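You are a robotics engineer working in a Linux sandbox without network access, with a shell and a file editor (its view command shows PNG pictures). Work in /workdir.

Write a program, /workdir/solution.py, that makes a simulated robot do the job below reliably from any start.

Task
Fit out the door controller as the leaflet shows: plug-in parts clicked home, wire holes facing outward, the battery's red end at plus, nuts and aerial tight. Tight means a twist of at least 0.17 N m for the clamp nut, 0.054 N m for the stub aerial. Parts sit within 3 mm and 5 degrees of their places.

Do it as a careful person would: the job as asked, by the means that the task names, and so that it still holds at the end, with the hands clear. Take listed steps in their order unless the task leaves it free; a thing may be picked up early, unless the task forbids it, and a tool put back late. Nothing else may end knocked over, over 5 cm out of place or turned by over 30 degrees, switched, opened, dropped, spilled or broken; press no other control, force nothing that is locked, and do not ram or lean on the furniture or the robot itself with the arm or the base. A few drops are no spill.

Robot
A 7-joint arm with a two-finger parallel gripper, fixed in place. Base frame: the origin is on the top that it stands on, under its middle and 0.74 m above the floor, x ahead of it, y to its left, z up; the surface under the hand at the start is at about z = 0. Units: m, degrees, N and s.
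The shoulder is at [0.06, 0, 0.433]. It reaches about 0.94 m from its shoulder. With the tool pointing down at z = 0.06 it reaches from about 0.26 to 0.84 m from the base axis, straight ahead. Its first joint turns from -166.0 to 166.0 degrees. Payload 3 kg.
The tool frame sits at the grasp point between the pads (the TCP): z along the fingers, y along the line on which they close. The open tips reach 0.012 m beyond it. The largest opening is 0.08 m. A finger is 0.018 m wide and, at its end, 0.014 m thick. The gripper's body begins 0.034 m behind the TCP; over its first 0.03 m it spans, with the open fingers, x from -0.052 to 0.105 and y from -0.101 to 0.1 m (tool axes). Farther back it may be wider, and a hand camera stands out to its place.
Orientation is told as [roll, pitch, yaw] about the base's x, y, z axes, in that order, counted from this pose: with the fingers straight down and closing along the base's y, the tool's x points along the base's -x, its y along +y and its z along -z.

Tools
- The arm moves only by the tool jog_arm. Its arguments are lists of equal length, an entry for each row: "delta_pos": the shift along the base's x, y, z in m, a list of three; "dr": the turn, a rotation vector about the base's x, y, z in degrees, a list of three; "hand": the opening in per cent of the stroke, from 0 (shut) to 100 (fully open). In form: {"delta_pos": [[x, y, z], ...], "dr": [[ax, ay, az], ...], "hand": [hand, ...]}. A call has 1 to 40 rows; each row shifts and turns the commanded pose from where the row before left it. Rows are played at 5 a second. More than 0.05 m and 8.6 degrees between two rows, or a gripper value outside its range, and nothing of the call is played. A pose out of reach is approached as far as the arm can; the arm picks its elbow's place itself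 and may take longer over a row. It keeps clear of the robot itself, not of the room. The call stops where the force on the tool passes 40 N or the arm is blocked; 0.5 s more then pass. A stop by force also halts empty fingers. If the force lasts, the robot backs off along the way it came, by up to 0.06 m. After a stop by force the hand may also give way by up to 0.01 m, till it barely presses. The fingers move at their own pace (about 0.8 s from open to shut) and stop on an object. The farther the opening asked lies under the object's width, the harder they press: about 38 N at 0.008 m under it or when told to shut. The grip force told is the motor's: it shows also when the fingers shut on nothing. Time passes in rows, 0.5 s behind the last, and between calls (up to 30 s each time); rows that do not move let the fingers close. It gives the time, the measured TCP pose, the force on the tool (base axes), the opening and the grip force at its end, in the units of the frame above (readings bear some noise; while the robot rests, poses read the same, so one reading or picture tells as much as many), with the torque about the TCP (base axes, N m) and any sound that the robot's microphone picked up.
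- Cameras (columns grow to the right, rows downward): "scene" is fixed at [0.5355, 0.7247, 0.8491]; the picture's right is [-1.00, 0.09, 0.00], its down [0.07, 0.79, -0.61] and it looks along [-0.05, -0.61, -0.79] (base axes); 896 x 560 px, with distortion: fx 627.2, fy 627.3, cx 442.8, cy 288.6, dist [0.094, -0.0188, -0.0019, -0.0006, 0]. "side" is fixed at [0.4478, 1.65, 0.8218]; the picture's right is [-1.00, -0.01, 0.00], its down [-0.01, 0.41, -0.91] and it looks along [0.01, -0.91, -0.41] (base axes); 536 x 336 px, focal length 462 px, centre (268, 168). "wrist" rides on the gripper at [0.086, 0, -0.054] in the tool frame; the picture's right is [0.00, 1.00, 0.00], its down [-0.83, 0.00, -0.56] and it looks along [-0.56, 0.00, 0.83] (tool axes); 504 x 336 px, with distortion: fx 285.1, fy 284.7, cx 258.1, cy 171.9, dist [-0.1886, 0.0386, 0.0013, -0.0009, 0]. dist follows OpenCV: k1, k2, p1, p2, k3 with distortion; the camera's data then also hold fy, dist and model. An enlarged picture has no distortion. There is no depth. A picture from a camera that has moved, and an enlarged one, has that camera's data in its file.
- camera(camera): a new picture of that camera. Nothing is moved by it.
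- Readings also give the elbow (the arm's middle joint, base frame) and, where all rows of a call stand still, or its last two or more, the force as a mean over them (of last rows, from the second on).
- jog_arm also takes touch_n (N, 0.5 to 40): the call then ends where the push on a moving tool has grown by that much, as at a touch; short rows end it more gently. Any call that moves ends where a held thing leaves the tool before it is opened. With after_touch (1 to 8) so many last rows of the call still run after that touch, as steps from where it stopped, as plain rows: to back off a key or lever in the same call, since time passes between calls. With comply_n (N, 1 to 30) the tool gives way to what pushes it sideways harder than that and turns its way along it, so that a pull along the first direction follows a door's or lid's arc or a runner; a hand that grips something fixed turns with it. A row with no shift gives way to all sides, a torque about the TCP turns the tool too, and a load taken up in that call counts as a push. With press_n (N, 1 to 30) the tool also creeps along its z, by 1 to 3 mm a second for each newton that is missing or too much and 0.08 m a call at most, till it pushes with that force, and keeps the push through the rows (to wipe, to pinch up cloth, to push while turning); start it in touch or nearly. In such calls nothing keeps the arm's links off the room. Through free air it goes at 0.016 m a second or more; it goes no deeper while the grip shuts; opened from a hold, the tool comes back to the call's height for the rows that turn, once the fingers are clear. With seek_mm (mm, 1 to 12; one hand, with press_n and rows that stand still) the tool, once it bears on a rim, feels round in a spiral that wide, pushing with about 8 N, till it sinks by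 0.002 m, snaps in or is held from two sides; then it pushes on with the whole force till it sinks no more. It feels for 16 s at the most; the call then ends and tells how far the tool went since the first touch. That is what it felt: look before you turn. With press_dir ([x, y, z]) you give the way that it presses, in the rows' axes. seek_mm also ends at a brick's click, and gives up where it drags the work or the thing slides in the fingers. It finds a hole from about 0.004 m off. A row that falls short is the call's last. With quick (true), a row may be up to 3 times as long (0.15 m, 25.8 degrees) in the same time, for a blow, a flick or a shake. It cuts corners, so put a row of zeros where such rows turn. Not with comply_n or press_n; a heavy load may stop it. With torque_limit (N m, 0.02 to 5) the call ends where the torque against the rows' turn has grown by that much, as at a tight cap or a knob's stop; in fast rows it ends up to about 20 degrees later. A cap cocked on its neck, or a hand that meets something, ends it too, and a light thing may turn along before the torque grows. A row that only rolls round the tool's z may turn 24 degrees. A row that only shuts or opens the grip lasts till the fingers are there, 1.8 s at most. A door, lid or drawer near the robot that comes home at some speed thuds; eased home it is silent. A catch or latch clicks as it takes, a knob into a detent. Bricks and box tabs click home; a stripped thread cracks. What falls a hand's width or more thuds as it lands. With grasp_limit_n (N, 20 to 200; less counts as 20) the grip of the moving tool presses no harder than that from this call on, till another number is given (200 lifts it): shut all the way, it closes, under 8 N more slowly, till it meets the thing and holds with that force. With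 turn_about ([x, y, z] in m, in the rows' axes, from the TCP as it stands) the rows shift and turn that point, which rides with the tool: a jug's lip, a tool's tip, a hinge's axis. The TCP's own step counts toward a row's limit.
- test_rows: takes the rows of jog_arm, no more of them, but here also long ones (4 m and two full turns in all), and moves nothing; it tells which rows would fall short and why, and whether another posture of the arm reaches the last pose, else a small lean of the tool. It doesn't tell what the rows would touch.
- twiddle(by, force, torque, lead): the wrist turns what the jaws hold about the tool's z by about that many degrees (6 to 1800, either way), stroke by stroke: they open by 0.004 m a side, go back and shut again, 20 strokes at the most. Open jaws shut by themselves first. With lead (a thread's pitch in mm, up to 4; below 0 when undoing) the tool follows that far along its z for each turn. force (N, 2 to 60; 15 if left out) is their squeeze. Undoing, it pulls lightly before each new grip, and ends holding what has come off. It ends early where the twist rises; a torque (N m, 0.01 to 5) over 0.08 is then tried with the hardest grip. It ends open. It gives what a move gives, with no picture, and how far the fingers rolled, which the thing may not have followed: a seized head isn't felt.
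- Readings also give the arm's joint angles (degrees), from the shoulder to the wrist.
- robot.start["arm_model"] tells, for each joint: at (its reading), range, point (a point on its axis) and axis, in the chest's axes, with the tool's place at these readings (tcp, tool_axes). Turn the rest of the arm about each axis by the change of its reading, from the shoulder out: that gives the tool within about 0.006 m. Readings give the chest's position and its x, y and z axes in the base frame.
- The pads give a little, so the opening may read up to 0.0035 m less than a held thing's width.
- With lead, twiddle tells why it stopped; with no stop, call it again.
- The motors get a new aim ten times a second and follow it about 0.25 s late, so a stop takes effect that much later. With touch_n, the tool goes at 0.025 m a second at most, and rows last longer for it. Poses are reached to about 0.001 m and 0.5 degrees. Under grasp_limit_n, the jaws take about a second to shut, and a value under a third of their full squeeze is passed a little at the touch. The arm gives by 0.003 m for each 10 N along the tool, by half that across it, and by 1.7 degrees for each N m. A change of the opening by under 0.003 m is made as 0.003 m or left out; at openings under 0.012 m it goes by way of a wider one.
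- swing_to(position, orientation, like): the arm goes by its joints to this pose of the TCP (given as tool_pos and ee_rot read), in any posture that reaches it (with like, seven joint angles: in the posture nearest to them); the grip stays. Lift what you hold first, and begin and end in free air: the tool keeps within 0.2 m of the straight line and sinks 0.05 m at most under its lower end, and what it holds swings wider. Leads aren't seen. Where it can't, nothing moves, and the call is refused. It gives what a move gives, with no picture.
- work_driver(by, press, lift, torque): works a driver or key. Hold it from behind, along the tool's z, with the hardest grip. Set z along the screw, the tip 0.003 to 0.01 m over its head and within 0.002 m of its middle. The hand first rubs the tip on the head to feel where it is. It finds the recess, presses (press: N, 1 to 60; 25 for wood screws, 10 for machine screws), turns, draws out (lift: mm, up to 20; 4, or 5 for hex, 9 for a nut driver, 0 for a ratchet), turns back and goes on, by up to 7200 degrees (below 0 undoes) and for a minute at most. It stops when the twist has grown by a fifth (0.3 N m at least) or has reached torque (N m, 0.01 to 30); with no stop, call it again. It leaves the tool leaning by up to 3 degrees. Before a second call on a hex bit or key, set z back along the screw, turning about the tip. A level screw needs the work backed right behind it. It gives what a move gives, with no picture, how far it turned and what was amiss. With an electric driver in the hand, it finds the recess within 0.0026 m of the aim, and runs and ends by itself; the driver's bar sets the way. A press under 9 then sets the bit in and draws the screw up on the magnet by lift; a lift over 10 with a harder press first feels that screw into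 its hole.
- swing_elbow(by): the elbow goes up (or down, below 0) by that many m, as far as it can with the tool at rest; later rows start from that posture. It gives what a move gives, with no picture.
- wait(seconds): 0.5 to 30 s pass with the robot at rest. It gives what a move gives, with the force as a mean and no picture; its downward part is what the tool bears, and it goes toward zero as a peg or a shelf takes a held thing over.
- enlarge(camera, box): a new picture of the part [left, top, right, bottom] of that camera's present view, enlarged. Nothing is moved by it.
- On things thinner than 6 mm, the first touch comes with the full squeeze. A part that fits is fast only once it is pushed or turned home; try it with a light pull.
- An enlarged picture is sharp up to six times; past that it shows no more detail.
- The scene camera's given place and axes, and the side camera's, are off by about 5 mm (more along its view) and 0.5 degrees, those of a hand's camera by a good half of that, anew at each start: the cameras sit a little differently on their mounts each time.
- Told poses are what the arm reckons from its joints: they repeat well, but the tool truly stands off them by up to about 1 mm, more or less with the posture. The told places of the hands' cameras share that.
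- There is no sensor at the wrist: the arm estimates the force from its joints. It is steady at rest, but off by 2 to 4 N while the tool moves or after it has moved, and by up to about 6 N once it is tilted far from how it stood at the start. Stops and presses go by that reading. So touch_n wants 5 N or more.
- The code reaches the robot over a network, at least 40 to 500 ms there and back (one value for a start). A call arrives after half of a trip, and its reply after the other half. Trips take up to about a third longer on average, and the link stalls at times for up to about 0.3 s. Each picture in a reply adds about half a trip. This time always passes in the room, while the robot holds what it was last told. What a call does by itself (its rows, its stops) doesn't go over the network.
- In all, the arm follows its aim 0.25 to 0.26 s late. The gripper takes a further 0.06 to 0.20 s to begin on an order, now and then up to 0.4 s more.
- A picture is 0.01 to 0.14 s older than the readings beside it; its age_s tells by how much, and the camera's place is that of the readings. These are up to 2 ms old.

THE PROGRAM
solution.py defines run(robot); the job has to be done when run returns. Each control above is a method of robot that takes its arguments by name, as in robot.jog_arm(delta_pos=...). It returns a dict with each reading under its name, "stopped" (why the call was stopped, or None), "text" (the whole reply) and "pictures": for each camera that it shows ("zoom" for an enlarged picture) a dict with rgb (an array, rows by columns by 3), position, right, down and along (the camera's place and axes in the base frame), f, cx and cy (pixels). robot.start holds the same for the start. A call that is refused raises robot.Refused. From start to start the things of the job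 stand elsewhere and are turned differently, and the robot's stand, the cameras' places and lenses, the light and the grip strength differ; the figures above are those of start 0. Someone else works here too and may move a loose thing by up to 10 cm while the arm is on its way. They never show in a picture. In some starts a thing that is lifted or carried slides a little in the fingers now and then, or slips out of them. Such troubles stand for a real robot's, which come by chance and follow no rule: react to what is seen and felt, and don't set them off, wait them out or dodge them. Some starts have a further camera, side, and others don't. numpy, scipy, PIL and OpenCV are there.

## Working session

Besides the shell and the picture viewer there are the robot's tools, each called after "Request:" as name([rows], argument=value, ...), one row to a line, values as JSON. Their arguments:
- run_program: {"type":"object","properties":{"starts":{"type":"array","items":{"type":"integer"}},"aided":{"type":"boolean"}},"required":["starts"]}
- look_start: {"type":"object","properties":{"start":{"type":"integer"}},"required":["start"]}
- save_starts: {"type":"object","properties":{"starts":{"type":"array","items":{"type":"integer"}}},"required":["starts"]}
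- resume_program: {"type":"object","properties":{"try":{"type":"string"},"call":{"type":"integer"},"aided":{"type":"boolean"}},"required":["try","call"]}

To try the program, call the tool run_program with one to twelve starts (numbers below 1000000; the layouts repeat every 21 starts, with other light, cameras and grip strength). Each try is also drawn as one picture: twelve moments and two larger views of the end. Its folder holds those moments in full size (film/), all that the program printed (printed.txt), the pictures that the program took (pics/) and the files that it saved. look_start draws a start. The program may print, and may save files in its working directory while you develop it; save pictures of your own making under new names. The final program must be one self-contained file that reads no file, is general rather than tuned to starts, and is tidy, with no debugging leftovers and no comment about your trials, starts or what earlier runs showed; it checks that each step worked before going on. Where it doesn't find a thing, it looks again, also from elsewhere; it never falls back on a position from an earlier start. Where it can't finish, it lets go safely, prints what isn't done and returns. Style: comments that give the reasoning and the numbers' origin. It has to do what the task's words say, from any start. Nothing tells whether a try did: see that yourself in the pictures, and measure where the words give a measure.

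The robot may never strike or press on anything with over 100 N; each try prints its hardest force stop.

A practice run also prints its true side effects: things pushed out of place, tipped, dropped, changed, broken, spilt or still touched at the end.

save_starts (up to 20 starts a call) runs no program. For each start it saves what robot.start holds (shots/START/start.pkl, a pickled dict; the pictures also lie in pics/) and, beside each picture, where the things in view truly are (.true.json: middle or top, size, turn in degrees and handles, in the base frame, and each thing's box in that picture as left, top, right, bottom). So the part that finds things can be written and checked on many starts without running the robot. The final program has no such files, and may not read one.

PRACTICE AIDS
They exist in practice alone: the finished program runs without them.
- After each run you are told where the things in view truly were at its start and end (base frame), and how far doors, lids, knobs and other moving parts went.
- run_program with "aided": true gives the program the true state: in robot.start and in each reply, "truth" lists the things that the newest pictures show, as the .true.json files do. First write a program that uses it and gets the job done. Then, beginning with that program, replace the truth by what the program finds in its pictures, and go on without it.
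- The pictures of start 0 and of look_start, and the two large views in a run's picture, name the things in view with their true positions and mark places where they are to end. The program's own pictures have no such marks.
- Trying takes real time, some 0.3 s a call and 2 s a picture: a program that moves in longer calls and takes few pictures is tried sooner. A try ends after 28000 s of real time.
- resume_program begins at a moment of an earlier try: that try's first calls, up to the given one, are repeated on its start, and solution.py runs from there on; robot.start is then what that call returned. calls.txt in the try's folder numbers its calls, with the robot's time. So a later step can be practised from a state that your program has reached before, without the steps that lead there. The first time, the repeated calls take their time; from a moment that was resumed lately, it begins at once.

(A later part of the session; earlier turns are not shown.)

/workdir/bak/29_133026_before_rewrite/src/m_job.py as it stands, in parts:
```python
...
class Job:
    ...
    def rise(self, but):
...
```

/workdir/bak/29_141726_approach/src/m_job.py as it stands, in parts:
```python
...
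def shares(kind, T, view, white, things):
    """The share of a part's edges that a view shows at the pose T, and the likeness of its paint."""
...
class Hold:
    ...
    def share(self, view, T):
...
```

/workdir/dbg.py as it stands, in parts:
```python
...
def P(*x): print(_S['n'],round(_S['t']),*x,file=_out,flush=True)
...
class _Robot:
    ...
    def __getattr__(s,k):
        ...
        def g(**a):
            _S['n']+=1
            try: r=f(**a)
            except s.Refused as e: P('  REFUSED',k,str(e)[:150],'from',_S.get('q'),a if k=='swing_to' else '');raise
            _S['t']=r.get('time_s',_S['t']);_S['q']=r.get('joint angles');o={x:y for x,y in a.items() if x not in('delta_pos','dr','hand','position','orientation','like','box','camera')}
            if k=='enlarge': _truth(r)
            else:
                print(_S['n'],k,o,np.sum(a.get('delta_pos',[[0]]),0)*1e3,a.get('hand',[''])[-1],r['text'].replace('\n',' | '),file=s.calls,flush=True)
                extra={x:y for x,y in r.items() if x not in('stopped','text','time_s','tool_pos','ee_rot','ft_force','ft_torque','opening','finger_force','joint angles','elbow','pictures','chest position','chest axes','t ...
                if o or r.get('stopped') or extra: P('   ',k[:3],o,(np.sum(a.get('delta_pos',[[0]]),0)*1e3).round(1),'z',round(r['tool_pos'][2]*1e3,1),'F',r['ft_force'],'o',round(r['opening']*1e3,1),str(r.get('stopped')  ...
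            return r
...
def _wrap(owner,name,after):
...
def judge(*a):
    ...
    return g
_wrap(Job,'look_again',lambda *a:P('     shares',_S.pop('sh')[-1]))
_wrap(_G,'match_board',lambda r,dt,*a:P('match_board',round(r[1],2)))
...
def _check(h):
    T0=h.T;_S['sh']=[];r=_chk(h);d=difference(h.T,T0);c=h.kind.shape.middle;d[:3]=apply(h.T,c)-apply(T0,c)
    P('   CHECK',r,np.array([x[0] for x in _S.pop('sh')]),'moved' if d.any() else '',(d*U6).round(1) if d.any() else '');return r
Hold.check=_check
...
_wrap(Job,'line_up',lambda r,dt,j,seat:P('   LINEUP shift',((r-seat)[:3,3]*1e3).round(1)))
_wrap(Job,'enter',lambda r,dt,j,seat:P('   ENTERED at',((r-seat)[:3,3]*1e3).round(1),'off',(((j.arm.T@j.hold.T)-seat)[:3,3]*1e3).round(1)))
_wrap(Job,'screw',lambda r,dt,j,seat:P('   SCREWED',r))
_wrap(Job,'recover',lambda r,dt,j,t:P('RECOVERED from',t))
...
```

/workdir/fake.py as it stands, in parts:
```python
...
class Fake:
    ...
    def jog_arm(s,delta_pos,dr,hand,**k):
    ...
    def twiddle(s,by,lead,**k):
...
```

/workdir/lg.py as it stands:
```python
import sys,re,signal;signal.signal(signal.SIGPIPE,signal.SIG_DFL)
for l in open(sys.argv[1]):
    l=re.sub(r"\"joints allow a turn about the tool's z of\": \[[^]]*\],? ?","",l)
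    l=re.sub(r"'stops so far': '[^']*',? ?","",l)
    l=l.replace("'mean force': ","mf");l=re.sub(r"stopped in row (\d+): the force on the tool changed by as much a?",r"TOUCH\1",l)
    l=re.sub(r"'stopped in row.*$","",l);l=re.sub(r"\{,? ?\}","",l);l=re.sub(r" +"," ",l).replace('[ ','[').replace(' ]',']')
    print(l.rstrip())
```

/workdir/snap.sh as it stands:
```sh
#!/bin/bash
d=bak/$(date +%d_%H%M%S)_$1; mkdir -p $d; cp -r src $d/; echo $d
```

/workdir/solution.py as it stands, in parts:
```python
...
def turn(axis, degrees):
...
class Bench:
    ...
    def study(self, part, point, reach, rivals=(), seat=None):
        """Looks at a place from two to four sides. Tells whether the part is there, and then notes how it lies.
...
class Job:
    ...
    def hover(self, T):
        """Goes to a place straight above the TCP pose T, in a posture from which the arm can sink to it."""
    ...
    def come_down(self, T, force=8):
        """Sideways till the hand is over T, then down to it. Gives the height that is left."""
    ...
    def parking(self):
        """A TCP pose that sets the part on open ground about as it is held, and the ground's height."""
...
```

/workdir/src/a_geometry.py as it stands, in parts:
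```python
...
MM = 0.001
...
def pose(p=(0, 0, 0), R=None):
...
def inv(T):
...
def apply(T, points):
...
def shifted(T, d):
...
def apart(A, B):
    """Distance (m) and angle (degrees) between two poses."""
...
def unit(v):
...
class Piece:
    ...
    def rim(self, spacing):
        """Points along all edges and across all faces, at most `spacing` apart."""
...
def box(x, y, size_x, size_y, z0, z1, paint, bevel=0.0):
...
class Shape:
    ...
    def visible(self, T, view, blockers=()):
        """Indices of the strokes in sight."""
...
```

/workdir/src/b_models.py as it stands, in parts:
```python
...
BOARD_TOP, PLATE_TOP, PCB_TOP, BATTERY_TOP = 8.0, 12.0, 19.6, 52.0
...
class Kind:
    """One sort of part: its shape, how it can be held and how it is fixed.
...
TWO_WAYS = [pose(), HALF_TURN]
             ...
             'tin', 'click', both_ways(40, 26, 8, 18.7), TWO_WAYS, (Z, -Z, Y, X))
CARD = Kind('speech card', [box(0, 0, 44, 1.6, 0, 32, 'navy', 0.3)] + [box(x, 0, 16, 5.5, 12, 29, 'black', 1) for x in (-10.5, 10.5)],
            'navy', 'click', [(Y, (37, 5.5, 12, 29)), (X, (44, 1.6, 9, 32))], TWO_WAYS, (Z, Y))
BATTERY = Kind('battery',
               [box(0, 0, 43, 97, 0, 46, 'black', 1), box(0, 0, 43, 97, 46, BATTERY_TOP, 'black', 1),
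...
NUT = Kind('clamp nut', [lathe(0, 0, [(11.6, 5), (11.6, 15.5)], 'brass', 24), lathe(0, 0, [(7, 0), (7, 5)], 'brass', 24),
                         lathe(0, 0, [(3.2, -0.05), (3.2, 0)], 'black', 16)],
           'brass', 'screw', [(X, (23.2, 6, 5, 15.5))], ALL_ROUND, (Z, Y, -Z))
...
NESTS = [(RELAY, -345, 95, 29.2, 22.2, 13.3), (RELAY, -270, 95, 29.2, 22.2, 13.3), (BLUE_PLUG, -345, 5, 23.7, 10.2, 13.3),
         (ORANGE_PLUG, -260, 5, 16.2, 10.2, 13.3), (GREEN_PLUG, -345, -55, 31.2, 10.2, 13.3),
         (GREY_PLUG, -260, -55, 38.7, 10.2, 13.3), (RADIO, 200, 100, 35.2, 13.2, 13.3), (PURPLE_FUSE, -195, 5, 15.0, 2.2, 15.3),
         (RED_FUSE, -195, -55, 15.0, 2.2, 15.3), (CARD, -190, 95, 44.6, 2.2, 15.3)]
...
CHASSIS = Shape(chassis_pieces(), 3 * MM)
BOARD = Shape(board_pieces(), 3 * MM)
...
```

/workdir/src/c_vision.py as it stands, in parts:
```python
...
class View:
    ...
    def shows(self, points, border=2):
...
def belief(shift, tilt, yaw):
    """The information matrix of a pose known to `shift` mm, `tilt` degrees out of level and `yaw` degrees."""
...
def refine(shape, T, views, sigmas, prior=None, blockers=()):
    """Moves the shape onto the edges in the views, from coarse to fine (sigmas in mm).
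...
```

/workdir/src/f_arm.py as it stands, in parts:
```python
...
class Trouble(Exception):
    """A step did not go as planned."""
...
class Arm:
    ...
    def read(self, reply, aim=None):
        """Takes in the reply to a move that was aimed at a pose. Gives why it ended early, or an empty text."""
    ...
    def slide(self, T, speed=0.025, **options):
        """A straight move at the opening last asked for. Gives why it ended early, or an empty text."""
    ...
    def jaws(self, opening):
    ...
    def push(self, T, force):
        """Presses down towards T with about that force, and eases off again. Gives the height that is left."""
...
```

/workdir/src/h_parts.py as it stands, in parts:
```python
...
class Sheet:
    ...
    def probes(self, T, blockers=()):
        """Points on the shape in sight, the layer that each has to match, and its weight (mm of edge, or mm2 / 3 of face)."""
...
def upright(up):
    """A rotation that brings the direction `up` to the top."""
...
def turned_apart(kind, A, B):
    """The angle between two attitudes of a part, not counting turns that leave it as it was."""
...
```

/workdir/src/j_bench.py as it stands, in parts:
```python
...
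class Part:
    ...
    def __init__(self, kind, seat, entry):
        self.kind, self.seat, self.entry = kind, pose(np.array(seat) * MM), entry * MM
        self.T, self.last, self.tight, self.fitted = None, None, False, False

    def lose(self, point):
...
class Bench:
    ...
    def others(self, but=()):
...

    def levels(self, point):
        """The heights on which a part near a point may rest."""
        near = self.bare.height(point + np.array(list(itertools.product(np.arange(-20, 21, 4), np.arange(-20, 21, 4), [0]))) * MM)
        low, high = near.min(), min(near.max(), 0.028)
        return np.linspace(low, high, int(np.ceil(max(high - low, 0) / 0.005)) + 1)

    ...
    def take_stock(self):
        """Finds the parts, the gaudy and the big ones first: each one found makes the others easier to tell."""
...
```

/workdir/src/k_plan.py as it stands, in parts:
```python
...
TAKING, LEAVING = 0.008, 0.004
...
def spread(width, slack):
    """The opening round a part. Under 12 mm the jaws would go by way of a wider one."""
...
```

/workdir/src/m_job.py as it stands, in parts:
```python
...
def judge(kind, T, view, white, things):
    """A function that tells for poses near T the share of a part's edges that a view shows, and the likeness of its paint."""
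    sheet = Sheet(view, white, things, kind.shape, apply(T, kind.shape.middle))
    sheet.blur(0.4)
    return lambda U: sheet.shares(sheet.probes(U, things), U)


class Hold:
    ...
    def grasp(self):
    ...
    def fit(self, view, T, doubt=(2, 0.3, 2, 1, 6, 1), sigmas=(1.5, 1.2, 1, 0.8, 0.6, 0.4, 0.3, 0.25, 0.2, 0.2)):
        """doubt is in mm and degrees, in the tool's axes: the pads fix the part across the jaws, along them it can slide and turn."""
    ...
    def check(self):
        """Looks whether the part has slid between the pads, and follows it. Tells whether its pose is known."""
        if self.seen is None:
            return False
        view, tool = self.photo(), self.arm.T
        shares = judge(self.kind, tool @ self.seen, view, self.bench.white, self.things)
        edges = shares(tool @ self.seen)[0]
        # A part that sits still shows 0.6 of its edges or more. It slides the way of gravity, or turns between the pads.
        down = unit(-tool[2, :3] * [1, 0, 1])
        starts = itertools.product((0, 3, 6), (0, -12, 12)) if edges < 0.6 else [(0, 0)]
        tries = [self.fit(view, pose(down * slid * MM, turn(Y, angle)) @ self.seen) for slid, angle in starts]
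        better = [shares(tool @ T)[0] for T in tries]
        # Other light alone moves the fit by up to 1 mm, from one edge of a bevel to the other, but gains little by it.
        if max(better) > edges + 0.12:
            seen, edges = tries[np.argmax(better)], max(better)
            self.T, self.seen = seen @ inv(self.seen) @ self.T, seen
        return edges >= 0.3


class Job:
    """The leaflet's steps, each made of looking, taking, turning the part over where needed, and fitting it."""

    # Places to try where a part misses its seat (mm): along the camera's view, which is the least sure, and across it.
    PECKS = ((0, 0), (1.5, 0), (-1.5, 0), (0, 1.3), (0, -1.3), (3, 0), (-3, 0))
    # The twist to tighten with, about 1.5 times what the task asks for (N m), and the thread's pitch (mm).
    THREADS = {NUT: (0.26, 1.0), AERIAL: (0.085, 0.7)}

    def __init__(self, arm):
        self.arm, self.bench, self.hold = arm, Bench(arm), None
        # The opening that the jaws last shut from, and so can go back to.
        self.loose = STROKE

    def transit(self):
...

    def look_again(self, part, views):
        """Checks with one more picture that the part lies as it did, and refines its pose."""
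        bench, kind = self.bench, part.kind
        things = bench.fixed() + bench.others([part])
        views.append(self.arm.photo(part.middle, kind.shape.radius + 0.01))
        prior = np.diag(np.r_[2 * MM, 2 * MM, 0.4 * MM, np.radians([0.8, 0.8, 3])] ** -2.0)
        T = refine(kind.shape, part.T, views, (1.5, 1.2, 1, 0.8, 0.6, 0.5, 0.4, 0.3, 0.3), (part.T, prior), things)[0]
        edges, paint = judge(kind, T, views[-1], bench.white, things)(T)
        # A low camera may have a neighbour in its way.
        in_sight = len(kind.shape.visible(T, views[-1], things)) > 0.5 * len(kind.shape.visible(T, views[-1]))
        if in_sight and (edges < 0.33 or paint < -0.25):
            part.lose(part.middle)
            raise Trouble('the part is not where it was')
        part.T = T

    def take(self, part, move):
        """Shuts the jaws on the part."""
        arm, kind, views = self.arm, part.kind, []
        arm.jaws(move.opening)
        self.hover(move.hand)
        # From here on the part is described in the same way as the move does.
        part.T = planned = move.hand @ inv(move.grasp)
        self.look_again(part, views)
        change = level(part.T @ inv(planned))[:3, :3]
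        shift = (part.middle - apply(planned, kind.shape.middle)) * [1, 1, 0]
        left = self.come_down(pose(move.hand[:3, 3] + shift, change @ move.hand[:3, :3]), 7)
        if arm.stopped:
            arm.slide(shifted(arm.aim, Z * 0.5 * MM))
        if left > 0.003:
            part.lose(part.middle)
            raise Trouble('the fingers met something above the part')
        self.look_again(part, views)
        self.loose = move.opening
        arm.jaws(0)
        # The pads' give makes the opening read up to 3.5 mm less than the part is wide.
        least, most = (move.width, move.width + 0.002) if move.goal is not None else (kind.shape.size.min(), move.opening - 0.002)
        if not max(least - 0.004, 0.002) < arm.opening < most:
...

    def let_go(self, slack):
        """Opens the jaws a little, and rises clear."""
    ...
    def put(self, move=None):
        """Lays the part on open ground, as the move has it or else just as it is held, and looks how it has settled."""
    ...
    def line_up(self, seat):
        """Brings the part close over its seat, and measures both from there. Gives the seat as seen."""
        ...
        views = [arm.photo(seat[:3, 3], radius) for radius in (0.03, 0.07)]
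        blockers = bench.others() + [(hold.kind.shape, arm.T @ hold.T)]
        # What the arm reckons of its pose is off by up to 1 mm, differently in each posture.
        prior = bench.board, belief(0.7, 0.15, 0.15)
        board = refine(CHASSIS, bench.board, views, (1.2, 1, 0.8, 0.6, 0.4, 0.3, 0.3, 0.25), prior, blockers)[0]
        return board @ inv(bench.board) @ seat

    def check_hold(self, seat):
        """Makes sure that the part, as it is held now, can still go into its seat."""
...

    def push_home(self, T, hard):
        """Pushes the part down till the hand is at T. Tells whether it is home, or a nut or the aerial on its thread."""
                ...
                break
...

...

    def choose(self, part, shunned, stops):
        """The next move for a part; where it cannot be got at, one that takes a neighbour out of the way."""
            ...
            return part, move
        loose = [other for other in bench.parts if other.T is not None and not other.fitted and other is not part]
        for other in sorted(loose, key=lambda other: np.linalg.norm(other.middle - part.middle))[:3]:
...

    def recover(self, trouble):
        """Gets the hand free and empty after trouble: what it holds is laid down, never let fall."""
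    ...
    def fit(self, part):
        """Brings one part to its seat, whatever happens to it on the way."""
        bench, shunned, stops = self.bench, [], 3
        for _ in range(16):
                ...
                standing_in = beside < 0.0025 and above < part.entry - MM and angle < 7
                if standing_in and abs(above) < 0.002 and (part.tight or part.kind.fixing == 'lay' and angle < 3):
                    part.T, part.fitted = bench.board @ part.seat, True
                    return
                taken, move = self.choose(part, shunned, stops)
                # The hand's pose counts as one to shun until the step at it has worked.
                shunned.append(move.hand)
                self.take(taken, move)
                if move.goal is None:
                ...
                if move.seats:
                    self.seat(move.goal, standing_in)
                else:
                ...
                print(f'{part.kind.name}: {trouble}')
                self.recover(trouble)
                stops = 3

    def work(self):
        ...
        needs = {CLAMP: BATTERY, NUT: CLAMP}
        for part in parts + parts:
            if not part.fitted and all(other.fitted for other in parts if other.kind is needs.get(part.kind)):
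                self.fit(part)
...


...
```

```bash
cd /workdir && python3 - <<'EOF'
import re
def sub(path, old, new, count=1):
    s=open(path).read()
    assert s.count(old)>=1, (path, old)
    open(path,'w').write(s.replace(old,new,count))

sub('src/b_models.py',
"""CARD = Kind('speech card', [box(0, 0, 44, 1.6, 0, 32, 'navy', 0.3)] + [box(x, 0, 16, 5.5, 12, 29, 'black', 1) for x in (-10.5, 10.5)],
            'navy', 'click', [(Y, (37, 5.5, 12, 29)), (X, (44, 1.6, 9, 32))], TWO_WAYS, (Z, Y))""",
"""CARD = Kind('speech card',
            [box(0, 0, 44, 1.6, 0, 31.6, 'navy', 0.55)] + [box(x, 0, 16.2, 5.2, 12.4, 26.8, 'black', 0.7) for x in (-10.4, 10.4)],
            'navy', 'click', [(Y, (37, 5.2, 12.4, 26.8)), (X, (44, 1.6, 15, 30))], TWO_WAYS, (Z, Y))""")

sub('src/j_bench.py',
"""        self.T, self.last, self.tight, self.fitted = None, None, False, False
""",
"""        self.T, self.last, self.threaded, self.tight, self.fitted = None, None, False, False, False
""")
sub('src/j_bench.py',
"""    def levels(self, point):""",
'''    def as_seen(self, T, shape, views, blockers):
        """A pose on the board or the chassis, moved to where views from the arm's present posture show that shape."""
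        # What the arm reckons of its pose is off by up to 1 mm, differently in each posture.
        prior = self.board, belief(0.7, 0.15, 0.15)
        return refine(shape, self.board, views, (1.2, 1, 0.8, 0.6, 0.4, 0.3, 0.3, 0.25), prior, blockers)[0] @ inv(self.board) @ T

    def nest(self, part):
        """The pose of the nest that the part stands in, or None."""
        nests = [self.board @ pose(np.array([x, y, BOARD_TOP]) * MM) for kind, x, y, *_ in NESTS if kind is part.kind]
        return next((T for T in nests if apart(T, part.T)[0] < 0.004 and turned_apart(part.kind, T, part.T) < 12), None)

    def levels(self, point):''')

p='src/m_job.py'
sub(p,'''    def look_again(self, part, views):
        """Checks with one more picture that the part lies as it did, and refines its pose."""''',
'''    def look_again(self, part, views, wary):
        """Checks with one more picture that the part lies as it did, and refines its pose."""''')
sub(p,'''        edges, paint = judge(kind, T, views[-1], bench.white, things)(T)
        # A low camera may have a neighbour in its way.
        in_sight = len(kind.shape.visible(T, views[-1], things)) > 0.5 * len(kind.shape.visible(T, views[-1]))
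        if in_sight and (edges < 0.33 or paint < -0.25):
            part.lose(part.middle)
            raise Trouble('the part is not where it was')
        part.T = T
''','''        # A low camera may have a neighbour in its way.
        in_sight = len(kind.shape.visible(T, views[-1], things)) > 0.5 * len(kind.shape.visible(T, views[-1]))
        # A part in its place shows half of its edges or more, the dark and thin card a third.
        if in_sight and judge(kind, T, views[-1], bench.white, things)(T) < (0.4 if wary and kind is not CARD else 0.22):
            part.lose(part.middle)
            raise Trouble('the part is not where it was')
        nest = bench.nest(part) if kind is CARD else None
        if nest is not None:
            # Seen edge on, the card shows its place along its length and its height to 2 mm; its nest shows them to 0.5 mm.
            nest = bench.as_seen(nest, BOARD, views, bench.others())
            T = shifted(T, nest[:3, :3] @ (-apply(inv(nest), T[:3, 3]) * [1, 0, 1]))
        part.T = T
''')
sub(p,'''    """A function that tells for poses near T the share of a part's edges that a view shows, and the likeness of its paint."""''',
'''    """A function that tells for poses near T the share of a part's edges that a view shows. Paint is no help in the hand's shade."""''')
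sub(p,"    return lambda U: sheet.shares(sheet.probes(U, things), U)\n","    return lambda U: sheet.shares(sheet.probes(U, things), U)[0]\n")
sub(p,"""        shares = judge(self.kind, tool @ self.seen, view, self.bench.white, self.things)
        edges = shares(tool @ self.seen)[0]""","""        share = judge(self.kind, tool @ self.seen, view, self.bench.white, self.things)
        edges = share(tool @ self.seen)""")
sub(p,"better = [shares(tool @ T)[0] for T in tries]","better = [share(tool @ T) for T in tries]")
sub(p,'''    def take(self, part, move):
        """Shuts the jaws on the part."""''','''    def take(self, part, move, wary):
        """Shuts the jaws on the part. Unless wary, a poor likeness in the last pictures is enough."""''')
sub(p,"self.look_again(part, views)","self.look_again(part, views, wary)",2)
sub(p,'''        blockers = bench.others() + [(hold.kind.shape, arm.T @ hold.T)]
        # What the arm reckons of its pose is off by up to 1 mm, differently in each posture.
        prior = bench.board, belief(0.7, 0.15, 0.15)
        board = refine(CHASSIS, bench.board, views, (1.2, 1, 0.8, 0.6, 0.4, 0.3, 0.3, 0.25), prior, blockers)[0]
        return board @ inv(bench.board) @ seat
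''','''        return bench.as_seen(seat, CHASSIS, views, bench.others() + [(hold.kind.shape, arm.T @ hold.T)])
''')
s=open(p).read()
a=s.index("    def push_home(self");b=s.index("    def choose(self")
s=s[:a]+'''    def push_home(self, T, firmly):
        """Pushes the part down till the hand is at T. Tells whether it is home, or a nut or the aerial on its thread."""
        arm, part = self.arm, self.hold.part
        if part.kind.fixing == 'screw':
            # On its thread's tip a part stands 4 mm lower than on the stud's top.
            return arm.push(T, 6) < part.entry - 0.0027
        if part.kind.fixing == 'lay':
            left = arm.push(T, 10)
            return left < 0.002 or left < part.entry - 0.002 and arm.push(T, 20) < 0.002
        arm.clicked = False
        for force in (14, 24, 34, 45):
            left = arm.push(T, force)
            # The click can come 2 mm before the end, so the first light push is never the last.
            if arm.clicked and force > 20:
                break
            # Only a part that has found the socket's mouth gets the full force; on the rim that would turn it between the pads.
            if not arm.clicked and (left > part.entry + 0.002 or force > 20 and left > self.MOUTH and not firmly):
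                break
        return arm.clicked

    def enter(self, seat, firmly):
        """Gets the part home or onto its thread, trying round about where it misses. Gives the seat as felt."""
        arm, hold = self.arm, self.hold
        for along, across in self.PECKS:
            side = unit((seat @ hold.grasp)[:3, 1] * [1, 1, 0])
            tried = shifted(seat, (along * np.cross(Z, side) + across * side) * MM)
            home = tried @ hold.grasp
            arm.slide(shifted(home, Z * max(arm.aim[2, 3] - home[2, 3], hold.part.entry + 0.002)), touch_n=10)
            if self.push_home(home, firmly and not along and not across):
                return tried
            jammed = hold.kind.fixing == 'click' and arm.T[2, 3] - home[2, 3] < self.MOUTH
            out = max(home[2, 3] + hold.part.entry, arm.T[2, 3]) + 0.003
            # Anywhere else the card would fall flat, so it is left standing in its slot to be taken afresh.
            if jammed and hold.kind is CARD or arm.slide(shifted(arm.aim, Z * (out - arm.aim[2, 3])), touch_n=30):
                self.let_go(LEAVING)
                raise Trouble('the part is stuck')
            if jammed:
                raise Trouble('the part has given way between the pads')
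            self.check_hold(seat)
        raise Trouble('the part does not go in')

    def screw(self, seat, loosely):
        """Turns the part down its thread, loosely or until the twist has risen to what is asked for."""
        arm, hold, part = self.arm, self.hold, self.hold.part
        torque, pitch = self.THREADS[hold.kind]
        home = seat[:3, 3] + Z * hold.grasp[2, 3]
        left, arm.load, arm.asked = arm.T[2, 3] - home[2], np.zeros((0, 3)), spread(hold.width, 0.012)
        # A nut takes six turns and the aerial three. The hand wanders as it works, so it is set true after every two.
        for _ in range(int(round((left - 0.0022) / 0.002)) if loosely else 5):
            reply = arm.robot.twiddle(by=720, force=20, torque=torque, lead=pitch)
            arm.read(reply)
            rolled, part.tight = reply.get('fingers rolled', 0), 'rose to the torque' in reply['text']
            left -= pitch * MM * rolled / 360
            arm.slide(pose(home + Z * max(left, 0), upright(-arm.T[:3, 2]) @ arm.T[:3, :3]), touch_n=10)
            if part.tight or rolled < 360:
                break
        part.threaded = True

    def seat(self, seat, standing_in, firmly):
        """Fits the held part, which may stand in its seat already."""
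        arm, hold = self.arm, self.hold
        part, screws = hold.part, hold.kind.fixing == 'screw'
        if standing_in and (screws or self.push_home(shifted(arm.aim, Z * (seat - arm.T @ hold.T)[2, 3]), True)):
            seat = shifted(seat, (arm.T @ hold.T - seat)[:3, 3] * [1, 1, 0])
        else:
            seat = self.enter(self.line_up(seat), firmly)
        if screws:
            self.screw(seat, self.waits(part))
        self.let_go(LEAVING)
        if part.kind.fixing == 'click':
            part.T, part.fitted = self.bench.board @ part.seat, True

    def waits(self, part):
        """Whether the part is a nut that has to stay loose for now: one tight nut alone tips the clamp off the other stud's thread."""
        return part.kind is NUT and any(other.kind is NUT and other is not part and not other.threaded for other in self.bench.parts)

'''+s[b:]
open(p,'w').write(s)
sub(p,'''    # The twist to tighten with''','''    # Within this height of its home, a plug-in part is past its socket's bevelled rim.
    MOUTH = 0.005
    # The twist to tighten with''')
sub(p,'''                if standing_in and abs(above) < 0.002 and (part.tight or part.kind.fixing == 'lay' and angle < 3):
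                    part.T, part.fitted = bench.board @ part.seat, True
                    return
''','''                part.threaded &= standing_in
                if standing_in and abs(above) < 0.002 and (part.tight or part.kind.fixing == 'lay' and angle < 3):
                    part.T, part.fitted = bench.board @ part.seat, True
                    return
                if part.threaded and above < 0.004 and self.waits(part):
                    return
''')
sub(p,"self.take(taken, move)","self.take(taken, move, not failures)")
sub(p,"self.seat(move.goal, standing_in)","self.seat(move.goal, standing_in, failures > 0)")
sub(p,"bench, shunned, stops = self.bench, [], 3","bench, shunned, stops, failures = self.bench, [], 3, 0")
sub(p,"""                self.recover(trouble)
                stops = 3
""","""                self.recover(trouble)
                stops, failures = 3, failures + 1
""")
sub(p,'''        for part in parts + parts:
''','''        # The first nut's turn comes again after the second's, since it is left loose till then.
        for part in 2 * (parts[:-1] + [parts[-3], parts[-1]]):
''')
sub('dbg.py',"_wrap(Job,'enter',lambda r,dt,j,seat:","_wrap(Job,'enter',lambda r,dt,j,seat,f:")
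sub('dbg.py',"_wrap(Job,'screw',lambda r,dt,j,seat:P('   SCREWED',r))","_wrap(Job,'screw',lambda r,dt,j,seat,l:P('   SCREWED loosely',l,'tight',j.hold.part.tight))")
sub('dbg.py',"np.array([x[0] for x in _S.pop('sh')])","np.array(_S.pop('sh'))")
sub('dbg.py',"P('     shares',_S.pop('sh')[-1])","P('     shares',np.round(_S.pop('sh',[9])[-1],2))")
sub('dbg.py',"""            _S['n']+=1
""","""            _S['n']+=1
            if _S['t']>_S.get('cap',3000) and not _S.get('capped'): _S['capped']=1;P('TIME CAP');raise TimeoutError('cap')
""")
EOF
cat x_first.py x_stock.py fk.sh mk.sh; sed -n 1,200p fake.py
```

```text
def _w(j):
    j.bench.take_stock()
    for p in j.bench.parts[:2]: j.fit(p)
Job.work=_w
def run(robot):
    Job(Arm(_Robot(robot))).bench.take_stock()
#!/bin/bash
cd /workdir; export OMP_NUM_THREADS=1 OPENBLAS_NUM_THREADS=1; ./mk.sh dbg.py $EXTRA
for n in "$@"; do (timeout 560 python3 fk.py $n 2>&1 | tail -5) & done; wait
#!/bin/bash
cat src/*.py "$@" > solution.py
"offline kinematic stand-in for the robot, with a flat-shaded renderer"
from dv import *
from truth import board as tboard, things as tthings
def render(f,c,T,items,size=(504,332),ss=1):
    W,H=size;v=View(np.zeros((H,W,3),np.uint8),f,c,T);uv=np.stack(np.meshgrid(np.arange(W),np.arange(H)),-1);ray=v.rays(uv).astype(np.float32)
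    depth=np.where(ray[...,2]<-1e-3,-v.eye[2]/np.minimum(ray[...,2],-1e-3),50).astype(np.float32);img=np.empty((H,W,3),np.float32);img[:]=COLOURS['mat']
    L=unit(np.array([.3,.2,1.]))
    for sh,U in items:
        for p in sh.pieces:
            P=apply(U,p.corners);z=(P-v.eye)@T[:3,2]
            if z.max()<0.01: continue
            q=v.project(P);a=np.clip(np.floor(q.min(0)),0,size).astype(int);b=np.clip(np.ceil(q.max(0))+1,0,size).astype(int)
            if z.min()<0.01: a,b=(0,0),size
            if b[0]<=a[0] or b[1]<=a[1]: continue
            pl=p.planes@inv(U);r=ray[a[1]:b[1],a[0]:b[0]]@pl[:,:3].T.astype(np.float32)+1e-12;t=-(pl[:,:3]@v.eye+pl[:,3]).astype(np.float32)/r
            ti=np.where(r<0,t,-9);k=ti.argmax(-1);ti=ti.max(-1);to=np.where(r>0,t,99).min(-1);d=depth[a[1]:b[1],a[0]:b[0]];m=(ti<to)&(ti>0)&(ti<d)
            d[m]=ti[m];img[a[1]:b[1],a[0]:b[0]][m]=(0.6+0.42*(pl[:,:3]@L).clip(-.3,1))[k[m],None]*np.array(COLOURS[p.paint])
    return (cv2.GaussianBlur(img,(0,0),.6)*200+np.random.randn(H,W,3)*1.0).clip(0,255).astype(np.uint8)
class Refused(Exception): pass
class Fake:
    Refused=Refused
    def __init__(s,n,parts=(),leaf=None):
        s.start=pickle.load(open(f'shots/{n}/start.pkl','rb'));s.J=Joints(s.start);s.q=np.array(s.start['joint angles']);s.T=s.J.chain(s.q)[0]
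        c,yaw,_=tboard(n);s.B=pose([*c,0],turn(Z,yaw));s.parts=[[k,T.copy()] for k,T in parts];s.open=.08;s.t=0;s.held=None;s.calls=0;s.pics=0;s.hits=[]
        s.fixed=[(BOARD,s.B),(CHASSIS,s.B),(PEDESTAL,pose()),(LEAFLET,s.B@pose([0,.19,0]) if leaf is None else leaf)]
        a=Arm(s);s.mount=a.mount;s.K=a.lens;s.dist=a.distortion
        s.start['truth']=tthings(n)
    def reply(s,dt=0,**k):
        s.t+=dt+.2;s.calls+=1
        if s.held is not None: s.held[0][1]=s.T@s.held[1]
        return dict(dict(stopped=None,text='',time_s=round(s.t,1),tool_pos=s.T[:3,3].tolist(),ee_rot=Rotation.from_matrix(s.T[:3,:3]@DOWN).as_euler('xyz',degrees=True).tolist(),ft_force=[0,0,0],ft_torque=[0,0,0],opening=s.open,finger_force=0,pictures={},**{'joint angles':s.q.tolist()}),**k)
    def ik(s,T,like):
        q=s.J.postures(T[None],1.0)[0];q=q[np.isfinite(q[:,0])]
        return q[((q-like)**2).sum(1).argmin()] if len(q) else None
    def swing_to(s,position,orientation,like):
        T=pose(position,Rotation.from_euler('xyz',orientation,degrees=True).as_matrix()@DOWN);q=s.ik(T,like)
        if q is None: raise Refused('no ik')
        dt=.9+np.abs(q-s.q).max()/41;s.q,s.T=q,T;return s.reply(dt)
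    def wait(s,seconds): return s.reply(seconds,**{'mean force':[0,0,0]})
    def test_rows(s,**k): return s.reply()
    def floor(s,T):
        "how far the held part is under what carries it, and its step"
        k=s.held[0][0];U=T@s.held[1];b=apply(inv(s.B),U[:3,3])
        for kind,seat,entry in STEPS:
            m=apply(inv(s.B)@U,k.shape.middle)
            if kind is k and np.hypot(*(m[:2]-np.array(seat[:2])*MM))<.003:
                z=(seat[2]+{NUT:6.2,AERIAL:2.1}.get(k,0))*MM
                return z-apply(U,k.shape.corners)[:,2].min(),k
        return (.008 if abs(b[0])<.4 and abs(b[1]-.02)<.135 else 0)-apply(U,k.shape.corners)[:,2].min(),None
    def jog_arm(s,delta_pos,dr,hand,**k):
        assert 1<=len(hand)<=40 and np.linalg.norm(delta_pos,axis=1).max()<=.05 and np.linalg.norm(dr,axis=1).max()<=8.6
        for d,w,h in zip(delta_pos,dr,hand):
            T=nudged(s.T,np.r_[d,np.radians(w)]);q=s.ik(T,s.q)
            if q is None: s.hits.append('short');return s.reply(1,text='out of reach')
            if s.held is not None and d[2]<0 and 'touch_n' in k:
                under,kind=s.floor(T)
                if under>0:
                    s.q,s.T=q,shifted(T,Z*under)
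                    return s.reply(1,stopped='the force on the tool changed by as much as was asked',heard='snap' if kind and kind.fixing=='click' and k['touch_n']>20 else None)
            s.q,s.T=q,T;s.grip(h*.0008)
        return s.reply(.5+.2*len(hand))
    def grip(s,o):
        if s.held is not None:
            if o<=s.open: return
            k,T=s.held[0];T=s.T@s.held[1];b=apply(inv(s.B),T[:3,3])
            if abs(b[0])>.140 or abs(b[1])>.080:
                up=max([u*g for u in(X,Y,Z) for g in(1,-1)],key=lambda u:u@T[2,:3]);w=np.cross(T[:3,:3]@up,Z);lo=apply(T,k.shape.corners)[:,2].min();m=apply(T,k.shape.middle)
                T[:3,:3]=Rotation.from_rotvec(w).as_matrix()@T[:3,:3];T[:3,3]=m-T[:3,:3]@k.shape.middle;T=grounded(k.shape,T,.008 if lo>.004 else 0)
            s.held[0][1]=T;s.held=None
        if o<s.open:
            for p in s.parts:
                q=apply(inv(s.T)@p[1],p[0].shape.skin[0]);q=q[(np.abs(q[:,0])<.009)&(np.abs(q[:,2]-.003)<.009)&(np.abs(q[:,1])<s.open/2+.001)]
                if len(q)>3 and np.ptp(q[:,1])>o:
                    s.open=np.ptp(q[:,1]);s.held=(p,shifted(inv(s.T)@p[1],-Y*(q[:,1].max()+q[:,1].min())/2));return
        s.open=o
    def twiddle(s,by,lead,**k):
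        if s.held is None: s.grip(0)
        part=s.held[0];left=apply(inv(s.B),part[1][:3,3])[2]-{NUT:.074,AERIAL:.0257}[part[0]];go=min(left,by/360*lead*MM)
        s.T=shifted(s.T,-Z*go);part[1]=s.T@s.held[1];s.held=None;s.open+=.008
        return s.reply(20,text='rose to the torque' if go==left else '',**{'fingers rolled':go/lead/MM*360})
    def enlarge(s,camera,box):
        assert 0<=box[0]<box[2]<=504 and 0<=box[1]<box[3]<=336,box
        p=cv2.undistortPoints(np.array([[box[0],box[1]],[box[2],box[3]],[box[0],box[3]],[box[2],box[1]]],float)[:,None],s.K,s.dist)[:,0]
        lo,hi=p.min(0),p.max(0);f=min(504/(hi-lo)[0],332/(hi-lo)[1]);c=np.array([252,166])-f*(lo+hi)/2;C=s.T@s.mount;s.pics+=1
        items=s.fixed+[(k.shape,T) for k,T in s.parts]+[(FINGER,s.T@u@pose(Y*s.open/2)) for u in TWO_WAYS]
        s.reply();return dict(text='',stopped=None,truth=s.start['truth'],pictures={'zoom':dict(rgb=render(f,c-.5,C,items),f=f,cx=c[0],cy=c[1],position=C[:3,3],right=C[:3,0],down=C[:3,1],along=C[:3,2])})
```

```bash
cd /workdir && python3 - <<'EOF'
def sub(path, old, new, count=1):
    s=open(path).read()
    assert s.count(old)>=1, (path, old)
    open(path,'w').write(s.replace(old,new,count))
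p='src/m_job.py'
sub(p,'''            left = arm.push(T, force)
            # The click can come 2 mm before the end, so the first light push is never the last.
            if arm.clicked and force > 20:
                break
''','''            clicked, left = arm.clicked, arm.push(T, force)
            # The click can come 2 mm before the end, and then one more push follows it.
            if clicked or arm.clicked and left < 0.8 * MM:
                break
''')
sub(p,"if other.T is not None and not other.fitted and other is not part]","if other.T is not None and not (other.fitted or other.threaded or other is part)]")
EOF
cat > x_late.py <<'EOF'
def _probe(j,part,way):
    arm=j.arm;taken,move=j.choose(part,[],0);j.take(part,move,False);w=j.hold.width
    def steps(tag,angles,hand,limit=9):
        row=[];y0=None
        for a in angles:
            r=arm.robot.jog_arm(delta_pos=[[0,0,0]]*2,dr=[[0,0,a],[0,0,0]],hand=[hand]*2);y0=r['ee_rot'][2]-a if y0 is None else y0
            row.append(f"{(r['ee_rot'][2]-y0+180)%360-180:.1f}:{r['ft_torque'][2]:.2f}{r.get('heard') or ''}")
            if abs(r['ft_torque'][2])>limit or r.get('stopped'): break
        arm.load=np.zeros((0,3));arm.read(r);P('PROBE',part.kind.name,tag,'z',round(arm.T[2,3]*1e3,1),*row)
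    arm.load=np.zeros((0,3));arm.jaws(w+.01)
    steps('free',[-way*2]*3+[way*2]*3+[way*.5]*3,100*(w+.01)/.08)
    arm.jaws(0)
    s=np.sign(170-abs(arm.q[6]))
    steps('tighten' if way<0 else 'undo',[0]+[way*.5]*6+[way*2]*6+[way*5]*12,0,1.5)
    j.let_go(LEAVING)
def _w(j):
    b=j.bench;b.take_stock();p=b.parts
    if b.board[1,3]>0 and p[9].T is not None:
        try:
            taken,move=j.choose(p[9],[],0);j.take(p[9],move,True);j.put()
        except Trouble as e: j.recover(e)
    _S['cap']=1500
    for k in (9,10,11,12,13,12,14):
        if not p[k].fitted: j.fit(p[k])
    for k,way in ((12,-1),(13,1),(14,-1 if b.board[1,3]>0 else 1)):
        if p[k].fitted:
            try: _probe(j,p[k],way)
            except Trouble as e: j.recover(e)
    j.arm.rise(j.transit(),.1)
_work=_w
def _w2(j):
    try: _w(j)
    except Exception: P(__import__('traceback').format_exc());raise
Job.work=_w2
EOF
python3 - <<'EOF'
import sys;sys.path.insert(0,'/workdir')
from truth import board
for n in range(21):
    try: c,y,_=board(n);print(n,[round(x,2) for x in c],round(y),end=' | ')
    except Exception as e: print(n,e)
EOF
EXTRA=x_late.py ./fk.sh 1 12; for n in 1 12; do python3 lg.py tmp/fk$n/out.txt | grep -v " fit d" | grep "PLAN\|FITTED\|FAILED\|SCREWED\|PROBE\|TROUBLE\|Error" | cut -c1-200; done
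```

```text
0 [np.float64(0.45), np.float64(0.05)] -135 | 1 [np.float64(0.45), np.float64(-0.05)] -45 | 2 [np.float64(0.35), np.float64(-0.29)] 180 | 3 [np.float64(0.31), np.float64(0.09)] -45 | 4 [np.float64(0.45), np.float64(0.05)] -135 | 5 [np.float64(0.29), np.float64(0.35)] -90 | 6 [np.float64(0.29), np.float64(0.05)] -90 | 7 [np.float64(0.24), np.float64(-0.17)] -135 | 8 [np.float64(0.4), np.float64(-0.24)] 180 | 9 [np.float64(0.29), np.float64(-0.05)] -90 | 10 [np.float64(0.29), np.float64(-0.05)] -90 | 11 [np.float64(0.24), np.float64(-0.17)] -135 | 12 [np.float64(0.45), np.float64(0.12)] -135 | 13 [np.float64(0.24), np.float64(-0.17)] -135 | 14 [np.float64(0.48), np.float64(0.08)] -135 | 15 [np.float64(0.4), np.float64(-0.29)] 180 | 16 [np.float64(0.29), np.float64(0.05)] -90 | 17 [np.float64(0.4), np.float64(-0.29)] -180 | 18 [np.float64(0.29), np.float64(-0.25)] -90 | 19 [np.float64(0.29), np.float64(0.35)] -90 | 20 [np.float64(0.4), np.float64(-0.29)] 180 | Not done: red fuse, purple fuse, grey plug, blue plug, green plug, orange plug, relay, relay, radio module
529 163 793 []
Not done: red fuse, purple fuse, grey plug, blue plug, green plug, orange plug, relay, relay, radio module
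527 171 765 []
167 167 PLAN speech card up [0. -0. 1.] width 5.2 13 at [0. 0. 24.7] lean 0 (0, 'SEAT') 2.6
192 197 FITTED speech card cpu 117 real 120
192 197 PLAN battery up [-0. 0. 1.] width 43.0 51 at [0. -18.3 41.] lean 5 (5, 'SEAT') 0.9
218 228 FITTED battery cpu 124 real 127
218 228 PLAN battery clamp up [0. 0. 1.] width 20.0 28 at [0.8 0. 16.5] lean 15 (15, 'SEAT') 2.1
250 273 PLAN battery clamp up [0.01 0.02 1.] width 20.0 28 at [0. 0. 18.] lean -1 (0, 'SEAT') 1.5
275 300 FITTED battery clamp cpu 143 real 146
275 300 PLAN clamp nut up [-0. -0. 1.] width 23.2 31 at [0. 0. 16.2] lean 0 (0, 'SEAT') 9.4
298 361 SCREWED loosely True tight False
304 368 FAILED clamp nut cpu 162 real 166
304 368 PLAN clamp nut up [-0. -0. 1.] width 23.2 31 at [0. 0. 16.2] lean 0 (0, 'SEAT') 8.0
332 473 SCREWED loosely False tight True
338 479 FITTED clamp nut cpu 176 real 181
338 479 PLAN clamp nut up [-0. -0.01 1.] width 23.2 31 at [0. 0. 13.3] lean 0 (0, 'SEAT') 11.1
350 530 SCREWED loosely False tight True
356 537 FITTED clamp nut cpu 193 real 198
356 537 PLAN stub aerial up [-0. -0. 1.] width 9.2 17 at [0. 0. 52.5] lean 0 (0, 'SEAT') 7.9
380 600 SCREWED loosely False tight True
386 607 FITTED stub aerial cpu 210 real 216
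386 607 PLAN clamp nut up [0. 0. 1.] width 23.2 31 at [0. 0. 16.2] lean 0 (0, 'SEAT') 9.5
404 626 PROBE clamp nut free z 90.2 2.0:0.00 4.0:0.00 6.0:0.00 4.0:0.00 2.0:0.00 0.0:0.00 -0.5:0.00 -1.0:0.00 -1.5:0.00
430 654 PROBE clamp nut tighten z 90.2 0.0:0.00 -0.5:0.00 -1.0:0.00 -1.5:0.00 -2.0:0.00 -2.5:0.00 -3.0:0.00 -5.0:0.00 -7.0:0.00 -9.0:0.00 -11.0:0.00 -13.0:0.00 -15.0:0.00 -20.0:0.00 -25.0:0.00 -30.0:0
432 657 PLAN clamp nut up [0. 0. 1.] width 23.2 31 at [0. 0. 16.2] lean 0 (0, 'SEAT') 10.0
451 677 PROBE clamp nut free z 90.2 -2.0:0.00 -4.0:0.00 -6.0:0.00 -4.0:0.00 -2.0:0.00 0.0:0.00 0.5:0.00 1.0:0.00 1.5:0.00
477 705 PROBE clamp nut undo z 90.2 0.0:0.00 0.5:0.00 1.0:0.00 1.5:0.00 2.0:0.00 2.5:0.00 3.0:0.00 5.0:0.00 7.0:0.00 9.0:0.00 11.0:0.00 13.0:0.00 15.0:0.00 20.0:0.00 25.0:0.00 30.0:0.00 35.0:0.00 40.0
479 708 PLAN stub aerial up [0. 0. 1.] width 9.2 17 at [0. 0. 52.5] lean 0 (0, 'SEAT') 6.7
498 729 PROBE stub aerial free z 78.2 -2.0:0.00 -4.0:0.00 -6.0:0.00 -4.0:0.00 -2.0:0.00 0.0:0.00 0.5:0.00 1.0:0.00 1.5:0.00
524 758 PROBE stub aerial undo z 78.2 0.0:0.00 0.5:0.00 1.0:0.00 1.5:0.00 2.0:0.00 2.5:0.00 3.0:0.00 5.0:0.00 7.0:0.00 9.0:0.00 11.0:0.00 13.0:0.00 15.0:0.00 20.0:0.00 25.0:0.00 30.0:0.00 35.0:0.00 40
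160 162 PLAN speech card up [0.02 -0.08 1.] width 5.2 13 at [0. 0. 24.7] lean -5 (0, 'SEAT') 2.6
184 194 PLAN speech card up [-0. 0. 1.] width 5.2 13 at [0. 0. 24.7] lean 0 (0, 'SEAT') 2.0
211 227 FITTED speech card cpu 111 real 113
211 227 PLAN battery up [0. 0. 1.] width 43.0 51 at [0. -18. 41.] lean 0 (0, 'SEAT') 1.1
239 266 FITTED battery cpu 118 real 121
239 266 PLAN battery clamp up [-0. -0. 1.] width 20.0 28 at [0. 0. 15.1] lean 0 (0, 'SEAT') 1.7
269 306 FITTED battery clamp cpu 128 real 130
269 306 PLAN clamp nut up [-0.08 -0.08 0.99] width 23.2 31 at [0. 0. 16.2] lean -7 (0, 'SEAT') 8.7
297 379 SCREWED loosely True tight False
303 386 FAILED clamp nut cpu 143 real 146
303 386 PLAN clamp nut up [-0. 0. 1.] width 23.2 31 at [0. 0. 16.2] lean 0 (0, 'SEAT') 4.8
333 497 SCREWED loosely False tight True
339 504 FITTED clamp nut cpu 156 real 159
339 504 PLAN clamp nut up [0. -0. 1.] width 23.2 31 at [0. 0. 16.2] lean 0 (0, 'SEAT') 11.2
352 556 SCREWED loosely False tight True
358 563 FITTED clamp nut cpu 173 real 176
358 563 PLAN stub aerial up [-0. -0. 1.] width 9.2 17 at [0. 0. 52.5] lean 0 (0, 'SEAT') 7.5
383 631 SCREWED loosely False tight True
389 638 FITTED stub aerial cpu 186 real 190
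389 638 PLAN clamp nut up [0. 0. 1.] width 23.2 31 at [0. 0. 16.2] lean 0 (0, 'SEAT') 10.4
407 656 PROBE clamp nut free z 90.2 2.0:0.00 4.0:0.00 6.0:0.00 4.0:0.00 2.0:0.00 0.0:0.00 -0.5:0.00 -1.0:0.00 -1.5:0.00
433 684 PROBE clamp nut tighten z 90.2 0.0:0.00 -0.5:0.00 -1.0:0.00 -1.5:0.00 -2.0:0.00 -2.5:0.00 -3.0:0.00 -5.0:0.00 -7.0:0.00 -9.0:0.00 -11.0:0.00 -13.0:0.00 -15.0:0.00 -20.0:0.00 -25.0:0.00 -30.0:0
435 687 PLAN clamp nut up [0. 0. 1.] width 23.2 31 at [0. 0. 16.2] lean 0 (0, 'SEAT') 10.0
454 707 PROBE clamp nut free z 90.2 -2.0:0.00 -4.0:0.00 -6.0:0.00 -4.0:0.00 -2.0:0.00 0.0:0.00 0.5:0.00 1.0:0.00 1.5:0.00
480 736 PROBE clamp nut undo z 90.2 0.0:0.00 0.5:0.00 1.0:0.00 1.5:0.00 2.0:0.00 2.5:0.00 3.0:0.00 5.0:0.00 7.0:0.00 9.0:0.00 11.0:0.00 13.0:0.00 15.0:0.00 20.0:0.00 25.0:0.00 30.0:0.00 35.0:0.00 40.0
482 738 PLAN stub aerial up [0. 0. 1.] width 9.2 17 at [0. 0. 52.5] lean 0 (0, 'SEAT') 6.6
500 757 PROBE stub aerial free z 78.2 2.0:0.00 4.0:0.00 6.0:0.00 4.0:0.00 2.0:0.00 0.0:0.00 -0.5:0.00 -1.0:0.00 -1.5:0.00
526 786 PROBE stub aerial tighten z 78.2 0.0:0.00 -0.5:0.00 -1.0:0.00 -1.5:0.00 -2.0:0.00 -2.5:0.00 -3.0:0.00 -5.0:0.00 -7.0:0.00 -9.0:0.00 -11.0:0.00 -13.0:0.00 -15.0:0.00 -20.0:0.00 -25.0:0.00 -30.0
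```

```bash
cd /workdir && python3 - <<'EOF'
s=open('x_late.py').read()
s=s.replace("j.take(p[9],move,True);j.put()","j.take(p[9],move,True);a=j.arm;a.rise(j.transit(),.02);T=j.parking()[0];j.hover(T);T=shifted(T@pose(R=turn(X,14)),-Z*.004);j.come_down(T,6);j.let_go(.03);b.study(p[9],p[9].last,.025)")
open('x_late.py','w').write(s)
EOF
./snap.sh nuts1
EXTRA=x_late.py; ./mk.sh dbg.py x_late.py; python3 -c "import ast;ast.parse(open('solution.py').read())"
```

```text
bak/29_200105_nuts1
```

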